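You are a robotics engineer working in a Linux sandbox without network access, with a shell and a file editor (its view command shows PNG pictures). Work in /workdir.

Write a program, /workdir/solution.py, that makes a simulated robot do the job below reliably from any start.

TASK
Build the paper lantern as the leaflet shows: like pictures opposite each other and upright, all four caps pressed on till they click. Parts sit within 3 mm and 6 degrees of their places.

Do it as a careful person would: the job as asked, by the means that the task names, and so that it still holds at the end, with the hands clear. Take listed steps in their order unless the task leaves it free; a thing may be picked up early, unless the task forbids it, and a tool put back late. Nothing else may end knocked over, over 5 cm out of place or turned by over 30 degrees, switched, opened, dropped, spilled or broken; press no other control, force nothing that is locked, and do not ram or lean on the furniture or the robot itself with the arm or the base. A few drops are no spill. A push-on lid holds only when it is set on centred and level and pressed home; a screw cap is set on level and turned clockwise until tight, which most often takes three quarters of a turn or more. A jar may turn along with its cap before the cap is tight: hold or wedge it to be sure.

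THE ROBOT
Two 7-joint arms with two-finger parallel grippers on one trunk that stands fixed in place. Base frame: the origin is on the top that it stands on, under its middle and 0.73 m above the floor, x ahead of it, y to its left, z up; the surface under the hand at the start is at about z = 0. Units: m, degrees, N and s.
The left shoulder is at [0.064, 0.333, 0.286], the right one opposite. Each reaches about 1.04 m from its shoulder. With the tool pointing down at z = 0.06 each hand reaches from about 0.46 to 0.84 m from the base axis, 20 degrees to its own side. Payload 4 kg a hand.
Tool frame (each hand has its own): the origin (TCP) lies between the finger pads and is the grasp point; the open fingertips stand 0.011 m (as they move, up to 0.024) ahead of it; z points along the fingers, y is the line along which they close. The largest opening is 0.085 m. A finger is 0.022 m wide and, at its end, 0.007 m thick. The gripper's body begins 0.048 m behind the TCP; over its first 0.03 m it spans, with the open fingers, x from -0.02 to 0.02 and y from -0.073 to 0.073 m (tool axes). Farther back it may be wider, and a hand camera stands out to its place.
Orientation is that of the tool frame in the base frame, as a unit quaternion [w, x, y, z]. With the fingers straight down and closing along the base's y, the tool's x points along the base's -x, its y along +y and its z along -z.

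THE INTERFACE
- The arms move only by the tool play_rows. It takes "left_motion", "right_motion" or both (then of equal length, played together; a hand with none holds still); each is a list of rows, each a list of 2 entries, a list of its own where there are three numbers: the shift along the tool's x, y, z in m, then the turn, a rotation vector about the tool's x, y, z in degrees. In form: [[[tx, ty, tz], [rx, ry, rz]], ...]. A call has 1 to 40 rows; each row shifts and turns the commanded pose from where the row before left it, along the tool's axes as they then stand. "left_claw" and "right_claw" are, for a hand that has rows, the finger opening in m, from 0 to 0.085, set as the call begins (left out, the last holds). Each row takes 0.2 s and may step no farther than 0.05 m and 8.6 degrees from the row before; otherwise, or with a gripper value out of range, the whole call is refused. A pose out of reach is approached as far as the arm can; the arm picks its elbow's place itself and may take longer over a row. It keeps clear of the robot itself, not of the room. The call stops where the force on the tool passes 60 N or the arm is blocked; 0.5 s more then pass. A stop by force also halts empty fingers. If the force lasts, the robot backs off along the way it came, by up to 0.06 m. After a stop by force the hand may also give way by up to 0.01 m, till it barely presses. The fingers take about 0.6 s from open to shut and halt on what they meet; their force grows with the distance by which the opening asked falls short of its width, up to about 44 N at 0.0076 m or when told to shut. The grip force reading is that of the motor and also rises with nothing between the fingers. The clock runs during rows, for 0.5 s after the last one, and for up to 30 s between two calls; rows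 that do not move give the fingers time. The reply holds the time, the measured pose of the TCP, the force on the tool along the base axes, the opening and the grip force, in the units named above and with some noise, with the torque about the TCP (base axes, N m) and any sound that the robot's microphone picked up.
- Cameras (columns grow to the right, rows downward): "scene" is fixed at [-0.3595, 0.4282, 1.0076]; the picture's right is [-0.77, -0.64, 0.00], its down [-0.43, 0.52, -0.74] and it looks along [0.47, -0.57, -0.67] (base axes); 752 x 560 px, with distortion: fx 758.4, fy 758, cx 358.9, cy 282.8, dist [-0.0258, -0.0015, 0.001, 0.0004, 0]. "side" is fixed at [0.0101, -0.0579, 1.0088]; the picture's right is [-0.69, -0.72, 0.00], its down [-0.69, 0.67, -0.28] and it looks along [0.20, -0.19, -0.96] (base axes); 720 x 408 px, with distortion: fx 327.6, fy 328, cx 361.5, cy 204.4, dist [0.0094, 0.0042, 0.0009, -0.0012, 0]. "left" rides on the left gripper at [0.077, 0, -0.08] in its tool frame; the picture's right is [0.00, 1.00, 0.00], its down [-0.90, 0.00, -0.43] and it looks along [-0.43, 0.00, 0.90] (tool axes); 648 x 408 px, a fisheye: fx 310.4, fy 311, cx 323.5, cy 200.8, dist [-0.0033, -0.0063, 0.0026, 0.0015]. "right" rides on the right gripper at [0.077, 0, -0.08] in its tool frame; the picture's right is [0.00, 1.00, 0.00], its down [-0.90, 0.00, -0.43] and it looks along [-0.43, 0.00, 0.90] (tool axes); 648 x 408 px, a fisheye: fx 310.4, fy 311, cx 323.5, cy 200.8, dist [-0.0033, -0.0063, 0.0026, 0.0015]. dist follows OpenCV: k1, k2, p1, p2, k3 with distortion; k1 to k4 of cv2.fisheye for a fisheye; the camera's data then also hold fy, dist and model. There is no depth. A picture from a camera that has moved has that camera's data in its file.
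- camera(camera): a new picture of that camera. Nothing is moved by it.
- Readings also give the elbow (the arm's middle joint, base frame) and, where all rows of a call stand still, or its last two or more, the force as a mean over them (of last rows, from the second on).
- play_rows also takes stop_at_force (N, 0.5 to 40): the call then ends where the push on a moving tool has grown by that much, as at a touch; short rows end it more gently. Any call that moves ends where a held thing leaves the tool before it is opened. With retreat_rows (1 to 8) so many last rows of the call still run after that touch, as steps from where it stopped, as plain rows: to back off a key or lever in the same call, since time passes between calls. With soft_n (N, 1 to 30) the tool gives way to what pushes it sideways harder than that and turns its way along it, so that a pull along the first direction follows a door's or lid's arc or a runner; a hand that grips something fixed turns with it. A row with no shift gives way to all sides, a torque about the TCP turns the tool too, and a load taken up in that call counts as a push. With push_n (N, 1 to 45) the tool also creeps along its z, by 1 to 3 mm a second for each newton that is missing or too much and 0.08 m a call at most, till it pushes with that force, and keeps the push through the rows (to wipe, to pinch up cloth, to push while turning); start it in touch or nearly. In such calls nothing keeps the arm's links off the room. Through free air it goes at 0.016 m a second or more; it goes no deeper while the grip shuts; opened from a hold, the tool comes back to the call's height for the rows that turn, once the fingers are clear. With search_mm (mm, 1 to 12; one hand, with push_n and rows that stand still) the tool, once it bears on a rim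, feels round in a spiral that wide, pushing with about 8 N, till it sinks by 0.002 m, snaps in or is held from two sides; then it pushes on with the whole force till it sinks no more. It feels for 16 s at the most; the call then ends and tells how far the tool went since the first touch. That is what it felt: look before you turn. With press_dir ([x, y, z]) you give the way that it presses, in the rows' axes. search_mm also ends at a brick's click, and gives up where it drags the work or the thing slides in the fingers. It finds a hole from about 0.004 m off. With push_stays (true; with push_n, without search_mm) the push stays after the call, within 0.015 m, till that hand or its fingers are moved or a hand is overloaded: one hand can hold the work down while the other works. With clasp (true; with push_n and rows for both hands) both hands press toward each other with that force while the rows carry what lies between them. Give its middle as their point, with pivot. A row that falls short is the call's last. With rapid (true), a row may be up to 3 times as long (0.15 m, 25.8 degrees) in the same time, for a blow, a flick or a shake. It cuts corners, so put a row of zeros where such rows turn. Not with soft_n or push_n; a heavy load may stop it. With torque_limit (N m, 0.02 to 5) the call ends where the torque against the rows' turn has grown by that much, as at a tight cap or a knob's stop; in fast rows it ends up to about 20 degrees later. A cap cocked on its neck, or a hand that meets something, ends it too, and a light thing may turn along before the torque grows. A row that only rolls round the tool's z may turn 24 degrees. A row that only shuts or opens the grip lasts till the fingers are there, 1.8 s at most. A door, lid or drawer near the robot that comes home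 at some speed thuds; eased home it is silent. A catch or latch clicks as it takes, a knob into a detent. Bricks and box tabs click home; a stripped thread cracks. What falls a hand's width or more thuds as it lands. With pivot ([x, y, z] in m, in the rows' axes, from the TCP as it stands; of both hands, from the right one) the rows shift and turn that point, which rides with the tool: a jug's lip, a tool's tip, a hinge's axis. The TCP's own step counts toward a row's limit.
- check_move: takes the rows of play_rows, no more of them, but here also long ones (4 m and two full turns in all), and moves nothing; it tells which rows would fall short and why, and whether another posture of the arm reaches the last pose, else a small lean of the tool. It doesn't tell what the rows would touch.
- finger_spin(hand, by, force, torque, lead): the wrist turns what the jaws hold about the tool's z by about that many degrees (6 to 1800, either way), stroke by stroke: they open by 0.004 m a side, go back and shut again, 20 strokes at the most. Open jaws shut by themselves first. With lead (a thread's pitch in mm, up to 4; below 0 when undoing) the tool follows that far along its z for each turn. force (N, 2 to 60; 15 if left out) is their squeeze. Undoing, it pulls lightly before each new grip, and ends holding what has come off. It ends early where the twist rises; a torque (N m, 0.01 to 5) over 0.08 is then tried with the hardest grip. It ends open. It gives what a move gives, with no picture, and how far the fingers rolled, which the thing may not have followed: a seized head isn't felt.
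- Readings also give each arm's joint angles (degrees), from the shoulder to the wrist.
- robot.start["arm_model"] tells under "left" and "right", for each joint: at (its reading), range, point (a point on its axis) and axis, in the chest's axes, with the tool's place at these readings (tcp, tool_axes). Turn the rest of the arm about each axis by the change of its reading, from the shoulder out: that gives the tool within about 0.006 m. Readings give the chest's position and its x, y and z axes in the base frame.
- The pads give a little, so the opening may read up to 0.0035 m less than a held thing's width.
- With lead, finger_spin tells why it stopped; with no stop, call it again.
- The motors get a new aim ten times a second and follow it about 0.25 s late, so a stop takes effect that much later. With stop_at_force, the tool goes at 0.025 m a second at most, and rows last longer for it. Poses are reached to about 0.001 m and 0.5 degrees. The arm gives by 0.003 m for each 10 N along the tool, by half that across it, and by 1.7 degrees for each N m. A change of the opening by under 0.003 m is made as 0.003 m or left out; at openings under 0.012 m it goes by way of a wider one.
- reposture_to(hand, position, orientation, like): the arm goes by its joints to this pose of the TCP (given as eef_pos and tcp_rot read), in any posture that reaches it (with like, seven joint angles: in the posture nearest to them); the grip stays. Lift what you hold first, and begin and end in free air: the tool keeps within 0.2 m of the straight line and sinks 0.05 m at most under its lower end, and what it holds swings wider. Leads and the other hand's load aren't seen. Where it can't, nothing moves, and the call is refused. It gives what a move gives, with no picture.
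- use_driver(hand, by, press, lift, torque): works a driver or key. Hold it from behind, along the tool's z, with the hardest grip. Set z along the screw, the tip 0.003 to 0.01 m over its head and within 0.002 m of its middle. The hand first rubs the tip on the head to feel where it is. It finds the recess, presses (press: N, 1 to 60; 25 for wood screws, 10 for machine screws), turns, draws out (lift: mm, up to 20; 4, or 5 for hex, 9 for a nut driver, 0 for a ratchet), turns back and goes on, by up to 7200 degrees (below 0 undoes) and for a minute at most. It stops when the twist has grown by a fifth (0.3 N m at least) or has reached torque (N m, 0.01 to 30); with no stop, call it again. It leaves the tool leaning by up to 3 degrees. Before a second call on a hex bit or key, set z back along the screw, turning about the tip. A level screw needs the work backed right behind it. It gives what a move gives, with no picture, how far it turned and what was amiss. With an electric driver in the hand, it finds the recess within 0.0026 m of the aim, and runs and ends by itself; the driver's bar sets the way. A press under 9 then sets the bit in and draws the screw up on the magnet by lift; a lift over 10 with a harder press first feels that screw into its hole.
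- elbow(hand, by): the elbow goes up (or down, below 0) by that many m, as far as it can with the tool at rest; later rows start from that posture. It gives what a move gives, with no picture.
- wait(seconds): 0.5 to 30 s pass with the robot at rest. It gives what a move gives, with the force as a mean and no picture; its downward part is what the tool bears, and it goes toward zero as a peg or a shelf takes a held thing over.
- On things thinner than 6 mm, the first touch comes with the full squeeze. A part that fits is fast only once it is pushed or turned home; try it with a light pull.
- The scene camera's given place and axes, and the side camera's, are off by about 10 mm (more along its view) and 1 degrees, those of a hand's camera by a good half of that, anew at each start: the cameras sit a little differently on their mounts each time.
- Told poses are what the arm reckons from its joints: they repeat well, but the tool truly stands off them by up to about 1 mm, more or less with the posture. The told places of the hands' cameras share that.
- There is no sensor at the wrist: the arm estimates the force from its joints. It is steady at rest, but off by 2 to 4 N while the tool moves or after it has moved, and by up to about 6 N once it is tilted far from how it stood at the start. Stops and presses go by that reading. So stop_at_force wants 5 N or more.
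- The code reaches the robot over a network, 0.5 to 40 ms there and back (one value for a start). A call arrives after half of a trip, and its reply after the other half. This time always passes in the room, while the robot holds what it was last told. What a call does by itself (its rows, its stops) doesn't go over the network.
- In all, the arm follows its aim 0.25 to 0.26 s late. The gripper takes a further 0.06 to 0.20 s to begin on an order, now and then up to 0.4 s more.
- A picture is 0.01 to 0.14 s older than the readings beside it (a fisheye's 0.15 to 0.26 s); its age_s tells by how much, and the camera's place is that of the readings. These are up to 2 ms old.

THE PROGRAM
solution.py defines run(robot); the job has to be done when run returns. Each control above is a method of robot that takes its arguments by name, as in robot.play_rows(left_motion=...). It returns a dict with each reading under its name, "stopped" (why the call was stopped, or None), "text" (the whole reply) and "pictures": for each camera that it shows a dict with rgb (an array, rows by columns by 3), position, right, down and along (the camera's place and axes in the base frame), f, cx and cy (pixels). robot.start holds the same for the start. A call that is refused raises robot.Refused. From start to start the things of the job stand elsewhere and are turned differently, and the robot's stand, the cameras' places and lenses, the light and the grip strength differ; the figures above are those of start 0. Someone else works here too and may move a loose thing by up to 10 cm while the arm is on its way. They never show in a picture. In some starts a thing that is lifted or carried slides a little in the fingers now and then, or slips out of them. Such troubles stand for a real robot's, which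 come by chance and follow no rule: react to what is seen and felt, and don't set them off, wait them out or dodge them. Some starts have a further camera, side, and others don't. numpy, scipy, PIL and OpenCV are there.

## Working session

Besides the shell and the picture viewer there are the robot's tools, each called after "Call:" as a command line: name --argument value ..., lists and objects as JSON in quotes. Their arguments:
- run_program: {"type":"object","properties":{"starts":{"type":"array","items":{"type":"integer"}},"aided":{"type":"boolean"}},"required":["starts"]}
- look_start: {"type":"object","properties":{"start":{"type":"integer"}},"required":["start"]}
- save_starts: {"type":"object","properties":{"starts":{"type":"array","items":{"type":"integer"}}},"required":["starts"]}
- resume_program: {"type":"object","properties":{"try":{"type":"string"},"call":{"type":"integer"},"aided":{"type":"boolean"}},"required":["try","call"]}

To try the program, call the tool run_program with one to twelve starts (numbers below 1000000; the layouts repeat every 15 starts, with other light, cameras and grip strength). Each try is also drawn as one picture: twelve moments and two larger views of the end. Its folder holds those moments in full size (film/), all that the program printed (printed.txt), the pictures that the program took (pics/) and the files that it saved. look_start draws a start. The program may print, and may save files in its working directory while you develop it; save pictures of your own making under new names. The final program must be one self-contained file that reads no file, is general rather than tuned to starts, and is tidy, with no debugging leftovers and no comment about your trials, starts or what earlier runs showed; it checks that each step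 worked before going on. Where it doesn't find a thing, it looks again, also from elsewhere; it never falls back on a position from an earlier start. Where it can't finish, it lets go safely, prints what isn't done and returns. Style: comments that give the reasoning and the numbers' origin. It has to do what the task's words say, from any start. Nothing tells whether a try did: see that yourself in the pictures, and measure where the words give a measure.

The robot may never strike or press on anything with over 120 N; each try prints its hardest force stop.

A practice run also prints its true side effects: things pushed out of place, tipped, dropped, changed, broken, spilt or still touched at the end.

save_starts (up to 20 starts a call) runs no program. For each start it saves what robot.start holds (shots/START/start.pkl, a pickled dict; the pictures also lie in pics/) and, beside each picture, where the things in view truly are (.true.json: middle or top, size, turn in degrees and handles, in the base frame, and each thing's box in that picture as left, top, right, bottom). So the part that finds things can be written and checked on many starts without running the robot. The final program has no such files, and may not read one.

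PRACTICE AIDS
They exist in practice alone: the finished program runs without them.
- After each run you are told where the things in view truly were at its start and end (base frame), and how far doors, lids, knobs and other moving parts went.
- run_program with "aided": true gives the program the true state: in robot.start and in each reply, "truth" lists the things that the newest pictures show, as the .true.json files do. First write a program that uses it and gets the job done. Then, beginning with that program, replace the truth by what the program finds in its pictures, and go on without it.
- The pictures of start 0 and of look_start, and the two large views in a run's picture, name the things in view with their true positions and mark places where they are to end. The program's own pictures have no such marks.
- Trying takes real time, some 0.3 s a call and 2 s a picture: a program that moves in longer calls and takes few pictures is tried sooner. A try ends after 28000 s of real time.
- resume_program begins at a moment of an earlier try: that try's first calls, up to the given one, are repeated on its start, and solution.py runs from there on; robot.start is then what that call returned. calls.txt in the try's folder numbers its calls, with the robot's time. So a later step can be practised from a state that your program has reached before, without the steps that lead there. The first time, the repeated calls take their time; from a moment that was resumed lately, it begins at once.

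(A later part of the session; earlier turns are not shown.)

```bash
cd /workdir; cat src/30_vision.py
```

```text
# ----------------------------------------------------------------------------------------- seeing

# Every picture sets its own exposure and white balance, so colours are taken relative to the blue
# table in the same picture, as logarithms: lightness, warmth (red over blue) and greenness.
# Each range is (starts, full, full, ends) and was read off pictures under many lights.
ANY = (-99, -98, 98, 99)
COLOURS = {
    'table': ((-1.6, -1.2, 0.3, 0.5), (-0.45, -0.3, 0.18, 0.32), (-0.12, -0.07, 0.07, 0.12)),
    'brown': ((-99, -98, -0.45, -0.25), (0.3, 0.48, 0.92, 1.06), (-0.25, -0.18, 0.0, 0.04)),
    'hole': ((-99, -98, -1.35, -1.0), ANY, ANY),
    'orange': ((-1.8, -1.4, 0.05, 0.25), (0.88, 1.04, 1.6, 1.9), (-0.16, -0.1, 0.03, 0.08)),
    'wood': ((-1.2, -0.7, 98, 99), (0.3, 0.45, 1.1, 1.3), (-0.045, -0.01, 0.16, 0.22)),
    'white': ((-0.35, 0.05, 98, 99), (0.18, 0.3, 0.62, 0.74), (-0.12, -0.07, 0.08, 0.13)),
    'toadstool': ((-2.5, -2.0, 0.1, 0.4), (0.9, 1.15, 98, 99), (-99, -98, -0.25, -0.13)),
    'flame': ((-1.5, -1.0, 98, 99), (0.7, 1.0, 98, 99), ANY),
    'fir': ((-2.8, -2.3, -0.1, 0.2), (-0.4, -0.2, 0.7, 0.9), (0.12, 0.22, 98, 99)),
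}
COARSE = 4          # masks are worked out on every fourth pixel


def sample(image, pixels):
    """Values of an image at fractional pixels (rows, columns, 2). Masks are kept in bytes and read 0 to 1."""
    values = cv2.remap(image, pixels.astype(np.float32), None, cv2.INTER_LINEAR, borderMode=cv2.BORDER_CONSTANT)
    return values / np.float32(255) if image.dtype == np.uint8 else values


class View:
    """One picture of a hand's fisheye camera.

    told is where the arm reckons the camera to be; the hand's mount error comes on top of that.
    robot_balls are the parts of the robot that may stand in the picture.
    """

    def __init__(self, picture, hand, robot_balls):
        self.hand, self.robot_balls, self.rgb = hand, robot_balls, picture['rgb']
        self.told = shift(*picture['position'])
        self.told[:3, :3] = Rotation.from_matrix(
            np.array([picture['right'], picture['down'], picture['along']]).T).as_matrix()
        self.focus = np.array([picture['f'], picture['fy']])
        self.centre = np.array([picture['cx'], picture['cy']])
        self.bend = np.r_[np.array(picture['dist'])[::-1], 1]
        rows, columns = self.rgb.shape[:2]
        self.grid = np.stack(np.meshgrid(np.arange(0, columns, COARSE), np.arange(0, rows, COARSE)), -1) + 1.5
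        self.grid_local = np.float32(self.rays(self.grid).reshape(-1, 3) @ self.pose[:3, :3])
        self.clear = self.not_robot()
        smooth = cv2.GaussianBlur(self.rgb.astype(np.float32), (0, 0), 0.7) + 4      # 4 tames the grain in the dark
        blue = np.where(self.clear > 127, smooth[..., 2] - smooth[..., 0], 0)
        table = blue > max(0.6 * np.percentile(blue, 98), 6)
        self.useful = table.mean() > 0.015
        self.image = smooth / (np.median(smooth[table], 0) if self.useful else np.float32((110, 136, 154)))
        self.masks = {}

    @property
    def pose(self):
        return self.told @ self.hand.mount

    @property
    def eye(self):
        return place_of(self.pose)

    def pixels(self, points):
        local = (points - self.eye) @ self.pose[:3, :3]
        side = np.hypot(local[..., 0], local[..., 1]) + 1e-12
        angle = np.minimum(np.arctan2(side, local[..., 2]), 1.5)
        return local[..., :2] * (angle * np.polyval(self.bend, angle ** 2) / side)[..., None] * self.focus + self.centre

    def rays(self, pixels):
        flat = (pixels - self.centre) / self.focus
        angle = bent = length(flat)
        for _ in range(4):
            angle = bent / np.polyval(self.bend, angle ** 2)
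        local = np.concatenate([unit(flat) * np.sin(angle)[..., None], np.cos(angle)[..., None]], -1)
        return local @ self.pose[:3, :3].T

    @property
    def grid_rays(self):
        return self.grid_local @ np.float32(self.pose[:3, :3].T)

    def enlarge(self, coarse):
        mask = cv2.resize(np.uint8(coarse.reshape(self.grid.shape[:2]) * 255), None, fx=COARSE, fy=COARSE)
        return mask[:len(self.rgb), :self.rgb.shape[1]]

    def not_robot(self):
        """Mask of where the picture shows the room: not the robot, and not the black rim round the lens."""
        toward = self.robot_balls[:, :3] - self.eye
        reach = (toward ** 2).sum(1) - (self.robot_balls[:, 3] + self.hand.doubt) ** 2
        hidden = (self.grid_rays @ np.float32(toward[reach > 0]).T > np.sqrt(reach[reach > 0])).any(-1)
        return self.enlarge(~hidden & (length(self.grid - self.centre).ravel() < 0.97 * self.centre[0]))

    def colour(self, name):
        """Mask of the pixels that have a colour, or one of a tuple of colours."""
        if isinstance(name, tuple) and name not in self.masks:
            self.masks[name] = np.max([self.colour(one) for one in name], 0)
        if name not in self.masks:
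            red, green, blue = np.moveaxis(np.log(self.image), -1, 0)
            features = (red + green + blue) / 3, red - blue, green - (red + blue) / 2
            mask = np.prod([np.interp(f, span, (0, 1, 1, 0)) for f, span in zip(features, COLOURS[name])], 0)
            if name == 'brown':         # its shaded sides are too dark to show much hue
                mask = np.maximum(mask, np.interp(features[0], (-1.6, -1.2), (1, 0))
                                  * np.interp(features[1], (0.2, 0.35), (0, 1)))
            self.masks[name] = np.uint8(mask * 255)
        return self.masks[name]

    def unexplained(self, things):
        """Mask of where the picture shows neither the robot nor one of these things."""
        return np.minimum(self.clear, self.enlarge(cast(self.eye, self.grid_rays, things)[1] < 0))

    def sees(self, points, things):
        """Whether points on the surface of these things are in sight."""
        toward = points - self.eye
        free = cast(self.eye, unit(toward), things)[0] > length(toward) - 0.002
        return free & (sample(self.clear, self.pixels(points)[None])[0] > 0.9)


def pieces_of(things):
    return [(thing, solid) for thing in things for solid in thing.solids]


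def cast(eye, rays, things):
    """For each ray: how far off the first solid is, and its number in pieces_of (-1 for none)."""
    depth, first = np.full(len(rays), np.inf), np.full(len(rays), -1)
    for number, (thing, solid) in enumerate(pieces_of(things)):
        toward = place_of(thing.pose @ solid.frame) - eye
        reach = toward @ toward - solid.half @ solid.half
        near = np.flatnonzero(rays @ toward > (np.sqrt(reach) if reach > 0 else -np.inf))
        if len(near):
            normals = solid.faces[:, :3] @ thing.pose[:3, :3].T
            outside = normals @ (eye - thing.place) + solid.faces[:, 3]
            closing = rays[near] @ normals.T
            crossing = -outside / np.where(closing == 0, 1e-12, closing)
            enters = np.where(closing < 0, crossing, -np.inf).max(1)
            leaves = np.where(closing >= 0, crossing, np.inf).min(1)
            hit = (0 < enters) & (enters < np.minimum(leaves, depth[near]))
            depth[near[hit]], first[near[hit]] = enters[hit], number
    return depth, first


def outline(view, group, things, spacing=3.0):
    """Points on the outlines of a group of things where the picture should change colour.

    Gives the points, the outward normals in the picture and the colours within and without.
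    """
    pieces, eye = pieces_of(things), view.eye
    points, normals, numbers = [], [], []
    for number, (thing, solid) in enumerate(pieces):
        if thing not in group or solid.colour == 'flame':
            continue
        corners = carry(thing.pose, solid.points)
        ahead = unit(unit(corners - eye).mean(0))
        depth = (corners - eye) @ ahead
        if depth.min() < 0.005:
            continue
        across = unit(np.cross(ahead, view.pose[:3, 0]))
        flat = (corners - eye) @ np.array([np.cross(across, ahead), across]).T / depth[:, None]
        ring = corners[ConvexHull(flat, qhull_options='QJ').vertices]
        sides = np.roll(ring, -1, 0) - ring
        marks = np.r_[0, np.cumsum(length(view.pixels(ring + sides) - view.pixels(ring)) + 1e-9)]
        at = np.interp(np.arange(spacing / 2, marks[-1], spacing), marks, np.arange(len(marks)))
        side = at.astype(int)
        along = ring[side] + sides[side] * (at - side)[:, None]
        tangent = unit(view.pixels(along + 1e-4 * unit(sides[side])) - view.pixels(along))
        points.append(along)
        normals.append(np.c_[tangent[:, 1], -tangent[:, 0]])
        numbers.append(np.full(len(along), number))
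    if not points:
        return np.zeros((0, 3)), np.zeros((0, 2)), np.zeros((2, 0), str)
    points, normals, numbers = np.vstack(points), np.vstack(normals), np.concatenate(numbers)
    probes = view.pixels(points) + normals * np.array([-0.7, 1.0, 3.0])[:, None, None]
    depth, first = (a.reshape(3, -1) for a in cast(eye, view.rays(probes).reshape(-1, 3), things))
    colours = np.array([solid.colour for _, solid in pieces] + ['table'])
    distance = length(points - eye)
    shown = (first[0] == numbers) & (depth[1:] > distance - 0.004).all(0) & (sample(view.clear, probes) > 0.9).all(0)
    shown &= (colours[first[1:]] != colours[numbers]).all(0)
    return points[shown], normals[shown], colours[np.array([numbers, first[2]])[:, shown]]


def edges(view, points, normals, colours, reach):
    """Across each outline point: offsets in pixels, and how much each looks like the edge.

    An edge is a peak of the colour gradient at which the colour within gives way to the one without.
    """
    steps = np.arange(-reach - 3, reach + 3.1, 0.5)
    lines = view.pixels(points)[:, None] + steps[:, None] * normals[:, None]
    profile, (own, other) = sample(view.image, lines), np.zeros((2,) + lines.shape[:2])
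    for masks, names in zip((own, other), colours):
        for name in np.unique(names):
            masks[names == name] = sample(view.colour(name), lines[names == name])
    slope = length(np.roll(profile, -1, 1) - np.roll(profile, 1, 1))
    before, after = np.roll(slope, 1, 1), np.roll(slope, -1, 1)
    peak = (slope > before) & (slope >= after)
    offsets = steps + 0.25 * (before - after) / np.where(peak, before + after - 2 * slope, -1)

    def within(mask):
        return np.maximum(np.roll(mask, 3, 1), np.roll(mask, 5, 1))

    change = within(own - other) - np.minimum(np.roll(own - other, -3, 1), np.roll(own - other, -5, 1))
    strength = peak * np.clip(change, 0, 1) * (0.35 + 0.65 * within(own)) * slope / (slope + 0.05)
    return offsets[:, 6:-6], (strength * (sample(view.clear, lines) > 0.9))[:, 6:-6]


def filling(views, group, things):
    """Of the pixels in which a group of things should show, the share that has their colours, and their number."""
    owners, right, total = np.array([thing for thing, _ in pieces_of(things)]), 0.0, 0.0
    for view in views:
        near = np.flatnonzero(cast(view.eye, view.grid_rays, group)[1] >= 0)
        shown = owners[cast(view.eye, view.grid_rays[near], things)[1]]
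        for thing in set(group) & set(shown):
            pixels = view.grid.reshape(1, -1, 2)[:, near[shown == thing]]
            clear = sample(view.clear, pixels)
            right, total = right + (clear * sample(view.colour(thing.shades), pixels)).sum(), total + clear.sum()
    return right / max(total, 1), total * COARSE ** 2


def sensitivity(view, points, normals, frame):
    """Pixels that each point moves along its normal per shift and turn (radians) of a frame."""
    here = view.pixels(points)
    push = np.stack([((view.pixels(points + 1e-5 * axis) - here) * normals).sum(1) / 1e-5
                     for axis in frame[:3, :3].T], 1)
    return np.c_[push, np.cross(carry(inverse(frame), points), push)]


# How far things may be off, along and about the axes of a frame.
FLAT = (0.01, 0.01, 0, 0, 0, 6)         # on the table
FREE = (0.01, 0.01, 0.01, 8, 8, 8)      # lying on other things
STEADY = (0.002, 0.002, 0, 0, 0, 1)     # on the table, and seen before
MOUNT = (0.006, 0.006, 0.01, 1, 1, 1)   # a hand's camera, by the robot's description
BLUR = 0.5      # pixels by which an edge may seem to lie too far out or in
WORTH = 0.3     # of one outline point, against an error of one pixel: neighbours share their errors
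FEW = 6         # so many outline points tell as much as no evidence


class Guess:
    """Things that move together and may be off by spread; the frame's axes are the table's unless given.

    A fit leaves here how many points of their outline are in sight, and the share that met an edge.
    """

    def __init__(self, things, spread=FLAT, frame=None):
        self.things, self.spread = things, spread
        self.local = inverse(things[0].pose) @ (shift(*things[0].middle) if frame is None else frame)
        self.points, self.share = 0, 0.0

    @property
    def frame(self):
        return self.things[0].pose @ self.local


def fit(views, guesses, things, reach=8, hands=()):
    """Moves the guessed things until their outlines lie on the edges in the pictures.

    Edges are sought within reach pixels. The mounts of the cameras of hands are fitted too, and so
    is the width that blur adds to each outline, which would else pass for nearness.
    Gives the first guess back.
    """
    spreads = np.array([guess.spread for guess in guesses] + [MOUNT] * len(hands), float)
    spreads = np.c_[spreads[:, :3], np.radians(spreads[:, 3:]), np.full(len(spreads), BLUR)]
    total = np.zeros(spreads.shape)
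    for reach in (reach, max(3, reach // 2), 3):
        found = []
        for view, (number, guess) in itertools.product(views, enumerate(guesses)):
            points, normals, colours = outline(view, guess.things, things)
            if len(points):
                moves = np.zeros((len(points),) + spreads.shape)
                moves[:, number, :6], moves[:, number, 6] = sensitivity(view, points, normals, guess.frame), 1
                if view.hand in hands:
                    moves[:, len(guesses) + hands.index(view.hand), :6] = -sensitivity(view, points, normals, view.pose)
                found.append(((moves * spreads).reshape(len(points), -1), *edges(view, points, normals, colours, reach),
                              np.full(len(points), number)))
        if not found:
            return guesses[0]
        moves, offsets, strength, numbers = (np.concatenate(column) for column in zip(*found))
        step, each = np.zeros(spreads.size), np.arange(len(moves))
        for width in np.repeat(np.geomspace(reach / 1.5, 0.7, 6), 2):
            weights = strength / (1 + ((offsets - (moves @ step)[:, None]) / width) ** 2) ** 2
            best = weights.argmax(1)
            weight = weights[each, best] * WORTH
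            step = np.linalg.solve(moves.T @ (moves * weight[:, None]) + np.eye(len(step)),
                                   moves.T @ (weight * offsets[each, best]) - total.ravel())
        total[:, :6] += step.reshape(spreads.shape)[:, :6]
        changes = step.reshape(spreads.shape) * spreads
        for guess, change in zip(guesses, changes):
            move_group(guess.things, guess.frame @ nudge(change) @ inverse(guess.local))
        for hand, change in zip(hands, changes[len(guesses):]):
            hand.mount = hand.mount @ nudge(change)
    met = ((strength > 0.2) & (np.abs(offsets - (moves @ step)[:, None]) < 1.3)).any(1)
    for number, guess in enumerate(guesses):
        guess.points = (numbers == number).sum()
        guess.share = met[numbers == number].sum() / max(1, guess.points)
    return guesses[0]


def agreement(views, guess, things):
    """How well a fitted guess agrees with the pictures, from 0 to 1.

    A thing in its true place reaches 0.55 or more. Where little of its outline stands out, its
    colour has to speak alone.
    """
    share = (guess.share * guess.points + 0.8 * FEW) / (guess.points + FEW)
    return share * filling(views, guess.things, things)[0]


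def best_fit(views, group, things, ways, frame=None, bonus=0.1, enough=0.8):
    """Fits a group in several ways, keeps the best and gives its agreement.

    A way is a start pose for the group's first thing, a spread and a reach. The first way is the
    likeliest: it is kept if it agrees well enough, or unless another agrees better by bonus.
    """
    results = []
    for start, spread, reach in ways:
        move_group(group, start)
        guess = fit(views, [Guess(group, spread, frame)], things, reach)
        results.append((agreement(views, guess, things), group[0].pose))
        if results[0][0] > enough:
            break
    score, pose = max(results, key=lambda result: result[0] + bonus * (result is results[0]))
    move_group(group, pose)
    return score


class Map:
    """Pictures laid onto level planes, to search for things whose place is not known."""

    def __init__(self, views, known, middle, radius, cell=0.004):
        self.views, self.cell, self.layers = [view for view in views if view.useful], cell, {}
        self.open = [view.unexplained(known) for view in self.views]
        steps = np.arange(-radius, radius + cell / 2, cell)
        self.places = np.stack(np.meshgrid(middle[0] + steps, middle[1] + steps), -1)

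    def layer(self, colour, height):
        """Share of the views that show this colour at each cell; near views count more."""
        if (colour, height) not in self.layers:
            points = np.dstack([self.places, np.full(self.places.shape[:2], height)])
            seen, total = (0.02 if colour == 'table' else 0.0), 0.025        # hidden cells are most likely table
            for view, mask in zip(self.views, self.open):
                pixels = view.pixels(points)
                weight = sample(mask, pixels) * (0.4 / length(points - view.eye)) ** 3
                seen, total = seen + weight * sample(view.colour(colour), pixels), total + weight
            self.layers[colour, height] = (np.zeros(points.shape[:2]) + seen / total).astype(np.float32)
        return self.layers[colour, height]

    def bare_spots(self):
        """Places with only table within 0.07 m, those nearest to the middle of the map first."""
        size = 2 * round(0.07 / self.cell) + 1
        spots = self.places[cv2.blur(self.layer('table', 0.0), (size, size)) > 0.7]
        return spots[np.argsort(length(spots - self.places.mean((0, 1))))]

    def candidates(self, group, count):
        """Best poses for a group of things that is modelled at the origin, with their scores.

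        A cut through a solid has the solid's colour from every side, so cuts at a few heights
        make the pattern; a band of table round it tells a thing from a part of a larger one.
        """
        pieces = [(thing, solid) for thing, solid in pieces_of(group) if solid.colour != 'flame' and not solid.mark]
        corners = [carry(thing.pose, solid.points) for thing, solid in pieces]
        size = int(length(np.vstack(corners)[:, :2]).max() / self.cell) + 8
        fine = np.stack(np.meshgrid(*[(np.arange(-3 * size - 1, 3 * size + 2)) * self.cell / 3] * 2), -1)
        cuts = {}
        for colour in {solid.colour for _, solid in pieces}:
            heights = np.concatenate([c[:, 2] for c, (_, solid) in zip(corners, pieces) if solid.colour == colour])
            for share in (0.3, 0.8) if np.ptp(heights) > 0.04 else (0.7,):
                height = round(heights.min() + share * np.ptp(heights), 3)
                points = np.dstack([fine, np.full(fine.shape[:2], height)])
                cuts[colour, height] = np.any([solid.holds(carry(inverse(thing.pose), points))
                                               for thing, solid in pieces if solid.colour == colour], 0)
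        footprint = np.zeros(fine.shape[:2], np.uint8)
        for c in corners:
            if c[:, 2].min() < 0.005:
                cv2.fillConvexPoly(footprint, cv2.convexHull(np.int32(c[:, :2] * 3 / self.cell + 3 * size + 1.5)), 1)
        away = cv2.distanceTransform(1 - footprint, cv2.DIST_L2, 5) / 3
        cuts['table', 0.0] = (away > 1.5) & (away < 5)
        yaws = np.arange(0, PERIODS.get(group[0].kind, 1), np.degrees(1.5 / size))
        best, best_yaw = np.zeros(self.places.shape[:2]), np.zeros(self.places.shape[:2])
        for yaw in yaws:
            spin, score = cv2.getRotationMatrix2D((3 * size + 1,) * 2, -yaw, 1), 1
            for key, cut in cuts.items():
                pattern = cv2.resize(cv2.warpAffine(np.float32(cut), spin, cut.shape), (2 * size + 1,) * 2,
                                     interpolation=cv2.INTER_AREA)
                match = cv2.matchTemplate(np.pad(self.layer(*key), size), pattern / pattern.sum(), cv2.TM_CCORR)
                score = score * np.maximum(match, 0) ** (2 if key[0] == 'table' else 1)
            best_yaw[score > best] = yaw
            best = np.maximum(best, score)
        found = []
        for _ in range(count):
            at = np.unravel_index(best.argmax(), best.shape)
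            found.append((on_table(*self.places[at], best_yaw[at]), best[at] ** (1 / len(cuts))))
            best[length(self.places - self.places[at]) < max(0.018, 0.3 * size * self.cell)] = 0
        return found

    def landings(self, thing, things, top, count=3):
        """Likeliest poses of a thing that fell, on the table or on other things, below the height top.

        Chance poses are let down onto the model and scored by the colour that they take in; the
        best are varied by less and less.
        """
        chance, core, cell = np.random.default_rng(0), thing.core(), self.cell
        hull = np.vstack([core] + [solid.points[::1 + 2 * solid.round] for solid in thing.solids])
        shades = tuple(shade for shade in thing.shades if shade != 'hole')
        volume = np.dstack([self.layer(shades, height) for height in np.arange(cell / 2, top, cell)])
        eye = np.r_[self.places.mean((0, 1)), 50.0]
        downward = unit(np.c_[self.places.reshape(-1, 2), np.zeros(volume[..., 0].size)] - eye)
        ground = np.maximum(0, eye[2] + cast(eye, downward, things)[0] * downward[:, 2]).reshape(volume.shape[:2])

        def cells(points):
            at = np.int32((points - np.r_[self.places[0, 0] - cell / 2, 0]) / cell)[..., (1, 0, 2)]
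            return tuple(np.moveaxis(np.clip(at, 0, np.array(volume.shape) - 1), -1, 0))

        volume *= np.arange(cell / 2, top, cell) > ground[..., None]
        found = []
        for _ in range(count):
            weights = cv2.blur(volume.max(2), (3, 3)).clip(0).ravel().astype(float) ** 6 + 1e-12
            seeds = self.places.reshape(-1, 2)[chance.choice(weights.size, 3000, p=weights / weights.sum())]
            turns = Rotation.from_quat(chance.normal(size=(len(seeds), 4)))
            turns = Rotation.from_matrix([flattened(m) if n % 3 else m for n, m in enumerate(turns.as_matrix())])
            places = seeds - turns.apply(core[chance.integers(len(core), size=len(seeds))] - core.mean(0))[:, :2]
            for spread in np.geomspace(1, 0.1, 7):
                points = (hull - core.mean(0)) @ np.swapaxes(turns.as_matrix(), 1, 2)
                points[..., :2] += places[:, None]
                heights = (ground[cells(points)[:2]] - points[..., 2]).max(1)
                points[..., 2] += heights[:, None]
                scores = volume[cells(points[:, :len(core)])].mean(1)
                best = np.argsort(-scores)[:60]
                pose = shift(*places[best[0]], heights[best[0]]) @ nudge(np.r_[0, 0, 0, turns[best[0]].as_rotvec()])
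                noise = chance.normal(size=(60, 30, 5)) * (np.arange(30) > 0)[:, None] * spread
                noise = noise.reshape(-1, 5) * (0.008, 0.008, 0.1, 0.1, 0.2)
                turns = Rotation.from_rotvec(noise[:, 2:]) * turns[best.repeat(30)]
                places = places[best.repeat(30)] + noise[:, :2]
            found.append(pose @ shift(*-core.mean(0)))
            volume[length(self.places - pose[:2, 3]) < 0.6 * np.ptp(core, axis=0).max() + 0.01] = 0
        return found
```

```bash
cd /workdir; cat src/50_hands.py
```

```text
# ----------------------------------------------------------------------------------------- moving

STILL = [[0, 0, 0], [0, 0, 0]]
FULLY_OPEN = 0.085
CAMERA = (0.077, 0, -0.08)      # in the tool frame


def spaced(poses, pace, twist=8.0):
    """Poses along a path, evenly spaced at no more than pace and twist, without its start."""
    steps = np.array([step_between(a, b) for a, b in zip(poses, poses[1:])])
    effort = np.maximum(length(steps[:, :3]) / pace, np.degrees(length(steps[:, 3:])) / twist) + 1e-9
    marks = np.r_[0, np.cumsum(effort)]
    at = np.interp(np.linspace(0, marks[-1], int(marks[-1]) + 2)[1:], marks, np.arange(len(marks)))
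    whole = np.minimum(at.astype(int), len(steps) - 1)
    return [poses[i] @ nudge(steps[i] * share) for i, share in zip(whole, at - whole)]


def rows_through(poses):
    steps = [step_between(a, b) for a, b in zip(poses, poses[1:])]
    return [[step[:3].tolist(), np.degrees(step[3:]).tolist()] for step in steps]


class Hand:
    """One arm with its gripper and camera."""

    def __init__(self, cell, side):
        self.cell, self.side = cell, side
        self.arm = Arm(cell.robot.start['arm_model'][side], np.array(cell.robot.start['chest position']))
        self.outward = np.sign(self.arm.foot[1])
        self.mount, self.doubt = np.eye(4), 0.008       # the camera's error, and what may be left of it
        self.held = self.grip = None                    # the thing in the fingers, the tool's pose in its frame
        self.barred = []                                # tool poses that the arm has failed to take

    def reading(self, name):
        return self.cell.readings[f'{self.side}_{name}']

    @property
    def tool(self):
        pose = shift(*self.reading('eef_pos'))
        pose[:3, :3] = Rotation.from_quat(np.roll(self.reading('tcp_rot'), -1)).as_matrix()
        return pose

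    @property
    def joints(self):
        return np.array(self.reading('joint angles')) * self.arm.signs

    @property
    def other(self):
        return next(hand for hand in self.cell.hands if hand is not self)

    def avoids(self, tool):
        return any(near(tool, barred, 0.008, 12) for barred in self.barred)

    def raised(self, swing, roll=0.0):
        """A posture with the fingers 0.45 m up, well over the leaflet, the tallest thing."""
        return np.array([swing, 5, 0, 75, 0, 100, roll], float)

    @property
    def parked(self):
        return self.raised(75 * self.outward)

    def room(self, without=(), planning=False):
        """This arm's surroundings; for planning ahead, the other arm counts as parked."""
        things = [thing for thing in self.cell.things if thing is not self.held and thing not in without]
        return Room(self.arm, things, self.other.arm, self.other.parked if planning else self.other.joints)

    def tool_balls(self, opening=None):
        """The hand with what it holds, its fingers both as they stand and at another opening."""
        balls = [hand_balls(gap) for gap in (self.reading('opening'), opening) if gap is not None]
        return np.vstack(balls + ([] if self.held is None else [held_balls(self.held, self.grip)]))

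    def balls(self):
        """The whole arm as it stands."""
        own = hand_balls(self.reading('opening'))
        points, radii = self.arm.balls(self.joints, own)
        points[:len(own)] = carry(self.tool, own[:, :3])
        column = np.c_[np.linspace(self.arm.foot, self.arm.shoulder, 9), np.full(9, 0.048)]
        return np.vstack([np.c_[points, radii], column])

    def look(self):
        picture = self.cell.robot.camera(camera=self.side)['pictures'][self.side]
        mast = [np.c_[np.linspace(a, b, 30), np.full(30, radius)] for a, b, radius in Room.MAST]
        return View(picture, self, np.vstack([self.balls(), self.other.balls(), *mast]))

    # -------------------------------------------------------------------------------- rows

    def command(self, control, **arguments):
        """Makes a call that moves this hand and tells whether it was stopped. A held thing has to be there still."""
        stopped = self.cell.call(control, **arguments)['stopped'] or ''
        if self.held is not None:
            self.held.pose = self.tool @ inverse(self.grip)
            if 'left the tool' in stopped or not self.holds(self.held):
                thing, self.held = self.held, None
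                self.cell.lose(thing)
                raise Trouble(f'the {thing.kind} slipped out of the {self.side} hand')
        return bool(stopped)

    def play(self, rows, opening=None, **guards):
        """Plays rows and tells whether they were stopped."""
        claw = {} if opening is None else {f'{self.side}_claw': float(np.clip(opening, 0, FULLY_OPEN))}
        return any(self.command('play_rows', **{f'{self.side}_motion': rows[first:first + 40]}, **claw, **guards)
                   for first in range(0, len(rows), 40))

    def holds(self, thing):
        """The pads give by up to 3.5 mm, and the motor must be pressing."""
        width = HANDLING[thing.kind].width
        return max(0.0008, width - 0.005) < self.reading('opening') < width + 0.004 and self.reading('grasp_force') > 6

    def set_fingers(self, opening):
        self.play([STILL] * 2, opening)

    def grasp(self, thing):
        """Shuts the fingers on a thing, which then sits midway between them."""
        self.play([STILL] * 4, 0)
        if not self.holds(thing):
            raise Trouble(f'the fingers did not get hold of the {thing.kind}')
        self.held, self.grip, thing.seat = thing, inverse(thing.pose) @ self.tool, None

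    def straight(self, target, pace=0.03):
        if self.play(rows_through([self.tool, *spaced([self.tool, target], pace)])):
            raise Trouble(f'the {self.side} hand was stopped: {self.cell.readings["stopped"]}')

    def settle(self, target):
        """Goes to a pose close by, and takes out what the joints' friction leaves over."""
        for _ in range(4):
            if not near(self.tool, target, 0.00035, 0.25):
                self.straight(target, 0.015)
        if not near(self.tool, target, 0.002, 1.5):
            raise OutOfReach(f'the {self.side} hand does not come to its place')

    def feel(self, target, force):
        """Goes toward a pose slowly, and tells whether it was stopped by a touch."""
        return self.play(rows_through([self.tool, *spaced([self.tool, target], 0.005)]), stop_at_force=force)

    def can_follow(self, poses):
        """Asks the robot whether it can take the tool through these poses from where it is."""
        poses = [self.tool, *poses]
        reply = self.cell.robot.check_move(**{f'{self.side}_motion': rows_through(poses)})
        return 'every row is in reach' in reply['text']

    # -------------------------------------------------------------------------------- paths

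    def posture(self):
        """The elbow-up posture for the tool's present pose, its roll counted as the wrist stands."""
        q = self.arm.solve(self.tool)
        q[6] = self.joints[6] + wrap(q[6] - self.joints[6])
        return q

    def travel(self, target, opening=None):
        """Takes the tool to a pose along a free path; the fingers open or shut on the way."""
        legs = self.room().route(self.posture(), self.arm.solve(target), self.tool_balls(opening))
        if legs is None or self.avoids(target):
            raise OutOfReach(f'no free path for the {self.side} hand')
        legs[0][0], legs[-1][-1] = self.tool, target
        if not self.can_follow(thinned(np.vstack(legs))):
            raise OutOfReach(f'the {self.side} arm cannot follow its path')
        # The motors lag, so the tool rests for a row between legs rather than cut the corner.
        pace = 0.045 if self.held is None else 0.03
        rows = [row for leg in legs for row in rows_through([leg[0], *spaced(leg, pace)]) + [STILL]]
        if self.play(rows, opening) or not near(self.tool, target, 0.012, 6):
            self.barred.append(target)
            self.cell.doubted = place_of(self.tool)
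            raise Trouble(f'the {self.side} hand did not arrive: {self.cell.readings["stopped"]}')

    def reposture(self, q):
        """Goes by the joints to a raised posture; this undoes the drift of the elbow in rows.

        The tool may leave the straight line by 0.2 m only, so a long swing is made in parts.
        """
        self.rise()
        start = self.raised(*self.posture()[[0, 6]])
        for stop in np.linspace(start, q, int(abs(q[0] - start[0]) // 75) + 2)[1:]:
            tool = self.arm.chain(stop)[2]
            self.command('reposture_to', hand=self.side, position=place_of(tool).tolist(),
                         orientation=np.roll(Rotation.from_matrix(tool[:3, :3]).as_quat(), 1).tolist(),
                         like=(stop * self.arm.signs).tolist())

    def rise(self):
        """Takes the hand up to where it may move by its joints, as that can sink by 0.05 m."""
        if carry(self.tool, self.tool_balls()[:, :3])[:, 2].min() > 0.33 and lean_of(self.tool) < 35:
            return
        q = self.posture()
        for swing, roll in itertools.product((0, -25, 25), (q[6], 0.7 * q[6])):
            try:
                return self.travel(self.arm.chain(self.raised(np.clip(q[0] + swing, -150, 150), roll))[2])
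            except OutOfReach:
                continue
        self.straight(shift(z=max(0.03, 0.37 - self.tool[2, 3])) @ self.tool)

    def park(self):
        if np.abs(self.joints - self.parked).max() > 10:
            try:
                self.reposture(self.parked)
            except OutOfReach:
                self.travel(self.arm.chain(self.parked)[2])

    def go(self, target, opening=None):
        """Takes the tool to a pose, by way of a fresh posture if the present one does not serve."""
        self.other.park()
        if self.held is not None or abs(self.joints[2]) < 45:
            try:
                return self.travel(target, opening)
            except OutOfReach:
                pass
        q = self.arm.solve(target)
        self.reposture(self.raised(np.clip(q[0] * self.outward, -70, 150) * self.outward, q[6]))
        self.travel(target, opening)

    def aim_at(self, target, distance, opening, slant=0.0, bearing=0.0, roll=None):
        """Aims the fingers at a point and tells whether the hand got there. They point straight down
        as nearly as the arm can, or else the camera looks from slant degrees toward bearing.
        """
        grid = np.array([(s, b, r, d) for s in (0, 12, 24, 36, 48) for b in (ROUND if s else [0])
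                         for r in ROUND for d in (distance, 1.4 * distance)], float)
        back = np.tile(np.eye(4), (len(grid), 1, 1))
        back[:, 2, 3] = -grid[:, 3]
        poses = shift(*target) @ turn('z', grid[:, 1]) @ turn('y', grid[:, 0]) @ turn('z', grid[:, 2]) @ DOWN @ back
        q = self.arm.solve(poses)
        wished = (turn('z', bearing) @ turn('y', slant))[:3, 2]
        sight = unit(carry(poses, [CAMERA if slant else (0, 0, 0)])[:, 0] - target)
        costs = np.degrees(np.arccos(np.clip(sight @ wished, -1, 1))) + 0.15 * grid[:, 0] + 12 * (grid[:, 3] > distance)
        costs += 0.03 * np.abs(q[:, 6] - self.joints[6]) if roll is None else 0.4 * np.abs(q[:, 6] - roll)
        costs += np.maximum(0, 10 - self.arm.slack(q))
        poses = poses[np.argsort(costs)]
        for pose in poses[self.room(planning=True).allows(poses, self.tool_balls(opening), 0.02)][:6]:
            try:
                self.go(pose, opening)
                return True
            except OutOfReach:
                continue
        return False

    def view_of(self, target, distance, slant=0.0, bearing=0.0, roll=None):
        """A picture of a point, or None."""
        if self.aim_at(target, distance, FULLY_OPEN if self.held is None else None, slant, bearing, roll):
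            return self.steady_look()
        return None

    def steady_look(self):
        """A picture is up to 0.26 s older than its pose, so the arm first comes to rest."""
        self.play([STILL])
        return self.look()


def thinned(poses, count=30):
    """No more than count poses of a path, its end among them."""
    return list(poses[np.unique(np.linspace(0, len(poses) - 1, count + 1).round().astype(int))[1:]])
```

```bash
cd /workdir; cat src/60_cell.py
```

```text
# ------------------------------------------------------------------------------- knowing the table

def modelled(kind, pose=np.eye(4)):
    """A thing at a pose; a rack comes with its four parts."""
    thing = Thing(kind, pose)
    return [thing] + [Thing(part, seat.pose, seat) for part, seats in thing.seats.items() for seat in seats
                      if kind != 'base']


def groove_signs(views, post, things):
    """For the post's faces toward +x, +y, -x and -y: how much darker the middle is, and how well seen."""
    sums, weights = np.zeros(4), np.zeros(4)
    heights = np.linspace(0.06, SHOULDER - 0.006, 14)
    for view, (number, yaw) in itertools.product(views, enumerate(QUARTERS)):
        face = post.pose @ turn('z', yaw)
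        toward = carry(inverse(face), [view.eye])[0]
        facing = toward[0] / np.hypot(*toward[:2])
        points = carry(face, [(0.01, y, z) for z in heights for y in (-0.0066, 0, 0.0066)])
        seen = view.sees(points, things).reshape(-1, 3).all(1)
        if facing > 0.4 and toward[0] > 0.035 and seen.sum() > 2:
            light = np.log(sample(view.image, view.pixels(points).reshape(-1, 3, 2)).mean(-1)[seen])
            weight = facing ** 2 * seen.sum() * toward[0] / length(toward - (0, 0, 0.1)) ** 2
            sums[number] += weight * np.median(light[:, ::2].min(1) - light[:, 1])
            weights[number] += weight
    return sums / np.maximum(weights, 1e-9), weights


def picture_on(views, panel, things):
    """Which picture a panel shows, or None if too little of it is in sight."""
    paper = np.array([(x, 0, z) for x in np.linspace(-0.036, 0.036, 13) for z in np.linspace(0.03, 0.115, 15)])
    counts = {'toadstool': 0.0, 'fir': 0.0}
    for view in views:
        toward = unit(carry(inverse(panel.pose), [view.eye])[0] - (0, 0, 0.07))
        points = carry(panel.pose, paper + (0, 0.0025 * np.sign(toward[1]), 0))
        pixels = view.pixels(points[view.sees(points, things)])[None]
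        if abs(toward[1]) > 0.15 and pixels.size:
            for name in counts:
                counts[name] += sample(view.colour(name), pixels).sum()
    best = max(counts, key=counts.get)
    return best if counts[best] > 6 and counts[best] > 0.8 * sum(counts.values()) else None


class Cell:
    """The robot and what it knows of the table."""

    def __init__(self, robot):
        self.robot, self.readings = robot, robot.start
        self.hands = [Hand(self, side) for side in ('left', 'right')]
        self.things = []
        self.lost = []          # groups of things that are not where they were
        self.doubted = None     # a place that has to be looked at before going on
        self.spots = []         # places of the table that were seen bare
        self.clicks = 0         # how many have been heard

    def call(self, control, **arguments):
        try:
            self.readings = getattr(self.robot, control)(**arguments)
        except self.robot.Refused as refusal:
            raise OutOfReach(f'{control} was refused: {refusal}') from None
        self.clicks += any(line.startswith('heard') and ('snap' in line or 'click' in line)
                           for line in self.readings['text'].splitlines())
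        return self.readings

    def all(self, kind):
        return [thing for thing in self.things if thing.kind == kind]

    @property
    def base(self):
        return self.all('base')[0]

    def family(self, host):
        """A thing and the parts that stand in it."""
        return [host] + [thing for thing in self.things if thing.host is host]

    def lose(self, thing):
        """Takes a thing, with what stands in it, out of the model until it is found again."""
        group, thing.seat = self.family(thing), None
        self.things = [other for other in self.things if other not in group]
        self.lost.append(group)

    def seat_of(self, part):
        """The seat that a part stands in; where it stands askew, one that only tells how far to lift it."""
        for seat in (seat for host in self.things for seat in host.seats.get(part.kind, ())):
            x, y, z = part.place - place_of(seat.pose)
            if np.hypot(x, y) < 0.008 and -0.005 < z < seat.entry and part.pose[2, 2] > 0.9:
                if any(near(seat.pose @ twin, part.pose, 0.003, 5) for twin in twins_of(part)):
                    return seat
                return Seat(seat.host, inverse(seat.host.pose) @ part.pose, seat.entry)
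        return None

    def spare_seats(self, part):
        """Where a part can be set down outside the lantern: in its rack, or on the table."""
        others, handling = [thing for thing in self.things if thing is not part], HANDLING[part.kind]
        for rack in self.all(part.kind + ' rack'):
            for seat in rack.seats[part.kind]:
                if all(length(thing.place - place_of(seat.pose)) > 0.01 for thing in self.things):
                    yield from (Seat(rack, seat.local @ turn('z', yaw), seat.entry)
                                for yaw in (QUARTERS if part.kind == 'post' else [0]))
        for rest in handling.rests:
            rest = part.laid_flat(rest)
            rest[:2, 3] -= carry(rest, part.core()).mean(0)[:2]
            taken = []
            for spot in self.spots:
                room = gaps_to(others, np.array([(*spot, 0.025)]), 0, far=0.15, table=False)[0]
                if len(taken) < 5 and room > length(carry(rest, part.skin())[:, :2]).max() + 0.025 and all(
                        length(spot - other) > 0.1 for other in taken):
                    taken.append(spot)
                    yield from (Seat(None, on_table(*spot, yaw) @ rest, 0.004)
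                                for yaw in (QUARTERS if rest[2, 2] < 0.5 else [0]))

    def look_round(self, place, distance, bearings, slant=40):
        """Pictures of a place from several sides, by the free hand that has it best within reach."""
        hands = sorted(self.hands, key=lambda hand: abs(length((place - hand.arm.foot)[:2]) - 0.42)
                       + (hand.held is not None))
        views = (next(filter(None, (hand.view_of(place, distance, slant, bearing) for hand in hands)), None)
                 for bearing in bearings)
        return list(filter(None, views))

    # ------------------------------------------------------------------------------ first look

    def sweep(self, radius, swings):
        """Overhead pictures round the foot of each arm; the long side of a picture lies outward."""
        views = []
        for hand in self.hands:
            for swing in swings:
                try:
                    hand.go(shift(*hand.arm.foot) @ turn('z', swing * hand.outward) @ shift(radius, 0, 0.43)
                            @ turn('z', 90) @ DOWN @ turn('y', 20), FULLY_OPEN if hand.held is None else None)
                except OutOfReach:
                    continue
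                views.append(hand.steady_look())
        return [view for view in views if view.useful]

    def search(self, kind, count, views, rough=False):
        """Adds up to count things of a kind to the model: the likeliest whose outlines are there.

        In a rough search the cameras are too far off for outlines, so colour alone counts.
        """
        found, cell = [], 0.012 if kind == 'leaflet' or rough else 0.006 if kind in PERIODS else 0.004
        for pose, score in Map(views, self.things, (0.3, 0), 0.9, cell).candidates(modelled(kind), 2 * count + 1):
            group = modelled(kind, pose)
            if rough:
                found.append((score * filling(views, group, self.things + group)[0], group))
            elif score > 0.5:
                agrees = best_fit(views, group, self.things + group, [(pose, FLAT, 10)])
                found += [(score * agrees, group)] * bool(agrees > (0.25 if kind == 'leaflet' else 0.4))
        for _, group in sorted(found, key=lambda entry: -entry[0]):
            if count and all(length(group[0].place - thing.place) > 0.018 for thing in self.all(kind)):
                self.things += group
                count -= 1

    def large_things(self):
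        return [Guess(self.family(thing)) for thing in self.things if thing.kind in PERIODS]

    def level_cameras(self, views):
        """A first calibration: the pictures of the large things have to agree with each other."""
        for kind in PERIODS:
            self.search(kind, 1, views, rough=True)
        for reach in (24, 12):
            fit(views, self.large_things(), self.things, reach, self.hands)
        self.things = []

    def survey(self):
        """Finds everything. Large things come first: they calibrate the cameras for the small ones."""
        for hand in self.hands:
            hand.rise()
        for hand in sorted(self.hands, key=lambda hand: -hand.tool[1, 3] * hand.outward):
            hand.park()
        views = []
        for sweep in SWEEPS:
            views += self.sweep(*sweep)
            if self.hands[0].doubt > 0.005:
                self.things = []
                self.level_cameras(views)
            for kind in PERIODS:
                if not self.all(kind):
                    self.search(kind, 1, views)
            if self.all('base'):
                if self.hands[0].doubt > 0.005:
                    self.calibrate(views)
                for kind in KIT:
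                    if len(self.all(kind)) < KIT[kind]:
                        self.search(kind, KIT[kind] - len(self.all(kind)), views)
            missing = [kind for kind, count in KIT.items() if len(self.all(kind)) < count]
            if not missing:
                self.spots = Map(views, [], (0.4, 0), 0.6, 0.02).bare_spots()
                return
        raise Stuck('not found: ' + ', '.join(missing))

    def calibrate(self, overview):
        """Finds how the cameras really sit on the hands.

        Rolling the wrist swings a mount's error round while the things stay put, which tells the
        two apart; two distances tell a shift of the camera from a tilt.
        """
        fit(overview, self.large_things(), self.things, 10, self.hands)
        flat = [Guess([thing]) for thing in self.all('base') + self.all('crown')]
        for hand in self.hands[::-1]:
            target = self.base.place + (0, 0, BASE_TOP)
            views = [hand.view_of(target, distance, roll=roll) for distance, roll in
                     ((0.27, 130), (0.13, 135), (0.13, 45), (0.13, -45), (0.13, -135), (0.27, -50))]
            overview += filter(None, views)
            for reach in (12, 5):
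                fit([view for view in overview if view.hand is hand], flat, self.things, reach, [hand])
            hand.doubt = 0.003
        fit(overview, self.large_things(), self.things, 8)

    def inspect(self, kind):
        """Looks at a rack from its sides until all of its parts are known."""
        rack, views = self.all(kind + ' rack')[0], []
        for side in (45, 225, 135, 315, 0, 180) if kind == 'post' else (90, 270, 60, 240, 120, 300):
            views += self.look_round(rack.place + (0, 0, 0.11), 0.14, [yaw_of(rack.pose) + side], 45)
            if not self.verify(views, rack):
                self.review(rack.place)
                views = []
            if len(views) > 1:
                fit(views, [Guess([rack])] + [Guess([part], PLAY[kind], part.pose) for part in self.all(kind)],
                    self.things)
                unread = [part for part in self.all(kind) if not self.read(views, part)]
                pictures = [part.picture for part in self.all(kind) if part not in unread]
                if kind == 'panel' and len(unread) == 1 and len(set(pictures)) == 2:
                    unread.pop().picture = min(pictures, key=pictures.count)        # there are two of each
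                if not unread:
                    return
        raise Stuck(f'could not tell the {kind}s apart')

    def read(self, views, part):
        """Reads which way round a post stands, or what a panel shows. Tells whether that is certain."""
        if part.kind == 'post':
            signs, weights = groove_signs(views, part, self.things)
            votes = np.clip(signs / GROOVE_DARK - 1, -1, 1) * weights / (weights + 5)
            scores = votes + np.roll(votes, -1)
            certain = np.diff(np.sort(scores))[-1] > 0.5
            part.pose = part.pose @ turn('z', 90 * scores.argmax() * certain)
            return certain
        if part.kind == 'panel':
            picture = picture_on(views, part, self.things)
            part.picture = picture or part.picture
            return picture is not None
        return True

    # ----------------------------------------------------------------------------- second looks

    def verify(self, views, thing):
        """Corrects a thing by pictures, and tells whether it is still there; if not, it is lost.

        What the pictures show too little of is left as it is.
        """
        group, before = self.family(thing), thing.pose
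        if filling(views, group, self.things)[1] < 400:
            return True
        if thing.host is None:
            score = best_fit(views, group, self.things, [(before, STEADY, 5), (before, FLAT, 12)])
        else:
            ways = [(before, FIXED if thing.host.kind == 'base' else PLAY[thing.kind], 4), (before, ASKEW, 10)]
            score = best_fit(views, group, self.things, ways, before, bonus=0.2) + 0.1
            if thing.kind == 'post' and not thing.built_in:
                self.read(views, thing)
            thing.seat = self.seat_of(thing)
        if score < 0.4:
            self.lose(thing)
        return thing in self.things

    def review(self, place):
        """Looks again at the loose things round a place, and finds those that are lost."""
        views = self.look_round(place * (1, 1, 0) + (0, 0, 0.05), 0.22, (180, 60, 300))
        loose = [thing for thing in self.things if (thing.kind in HANDLING or thing.seats) and not thing.built_in
                 and all(thing is not hand.held for hand in self.hands) and length((thing.place - place)[:2]) < 0.25]
        for thing in sorted(loose, key=lambda thing: thing.host is not None):
            if thing in self.things:
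                self.verify(views, thing)
        for group in sorted(self.lost, key=lambda group: -group[0].radius):
            if not self.find(group, views):
                print(f'A {group[0].kind} is nowhere to be seen.')
            self.lost.remove(group)

    def find(self, group, views):
        """Looks for a lost thing, round its last place first and then all over; tells whether it was found."""
        thing, last = group[0], group[0].pose
        for sweep in (None, *SWEEPS):
            views = views + self.sweep(*sweep) if sweep else views
            masked = [other for other in self.things
                      if other.pale == thing.pale or other.kind == 'leaflet' or thing.seats]
            area = Map(views, masked, (0.3, 0), 0.9, 0.006) if sweep else Map(views, masked, place_of(last), 0.3)
            if thing.seats:
                move_group(group, on_table(0, 0, yaw_of(last) - PERIODS[thing.kind] / 2))
                poses = [pose @ thing.pose for pose, _ in area.candidates(group, 3)]
            else:
                poses = self.seats_under(thing, last) + area.landings(thing, self.things, 0.06 if sweep else 0.22)
            self.things += group
            found = False
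            try:
                tried = [(self.try_at(views, group, pose), thing.pose) for pose in poses]
                for score, pose in sorted(tried, key=lambda pair: -pair[0]):
                    move_group(group, pose)
                    if found := score > 0.25 and self.confirm(group):
                        return True
            finally:
                if not found:
                    self.things = [other for other in self.things if other not in group]
                    move_group(group, last)
        return False

    def seats_under(self, part, last):
        """The poses in which a part would stand had it dropped straight into a seat."""
        return [min((seat.pose @ turn('z', yaw) for yaw in QUARTERS), key=lambda pose: apart(pose, last)[1])
                for host in self.things for seat in host.seats.get(part.kind, ())
                if length((seat.pose - last)[:2, 3]) < 0.015 and all(other.seat is not seat for other in self.things)]

    def try_at(self, views, group, pose):
        """Fits a thing near a pose, resting on the table if it can be, and either end first. Gives its agreement."""
        thing, results = group[0], []
        middle = shift(*np.vstack([solid.points for solid in thing.solids[:1]]).mean(0))
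        flips = [np.eye(4)] + [middle @ turn('x', 180) @ inverse(middle)] * (thing.kind in ('post', 'candle', 'cap'))
        for start in pose @ np.array(flips):
            ways = [(thing.laid_flat(start), FLAT, 12), (start, FREE, 12)]
            results.append((best_fit(views, group, self.things, ways[:1] if thing.seats else ways), thing.pose))
        score, pose = max(results, key=lambda result: result[0])
        move_group(group, pose)
        return score

    def confirm(self, group):
        """Takes close pictures of a thing that seems to be found, and tells whether it is that thing."""
        thing = group[0]
        across = np.degrees(np.arctan2(thing.pose[1, 2], thing.pose[0, 2])) + 90
        views = self.look_round(thing.middle, 0.15, across + np.array([0, 180, 90]))
        if self.try_at(views, group, thing.pose) < 0.45:
            return False
        for bearing in (45, 225, 135, 315):
            if not self.read(views, thing):
                views += self.look_round(thing.middle, 0.12, [across + bearing], 55)
        thing.seat = self.seat_of(thing)
        return True


KIT = {'leaflet': 1, 'panel rack': 1, 'post rack': 1, 'base': 1, 'crown': 1, 'candle': 1, 'cap': 4}
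SWEEPS = [(0.36, (-62, -20, 25, 70)), (0.5, (-40, 0, 45, 90)), (0.27, (-70, -35, 5, 50, 110))]     # radius, swings
FIXED = (0,) * 6
ASKEW = (0.002, 0.002, 0.006, 3, 3, 3)      # a part that did not go home
GROOVE_DARK = 0.4       # about half of what a groove is darker than the wood beside it, as a logarithm
PLAY = {'post': (0.001, 0.001, 0, 0.7, 0.7, 2), 'panel': (0.002, 0.001, 0, 2, 0, 0.7)}      # in their racks
```

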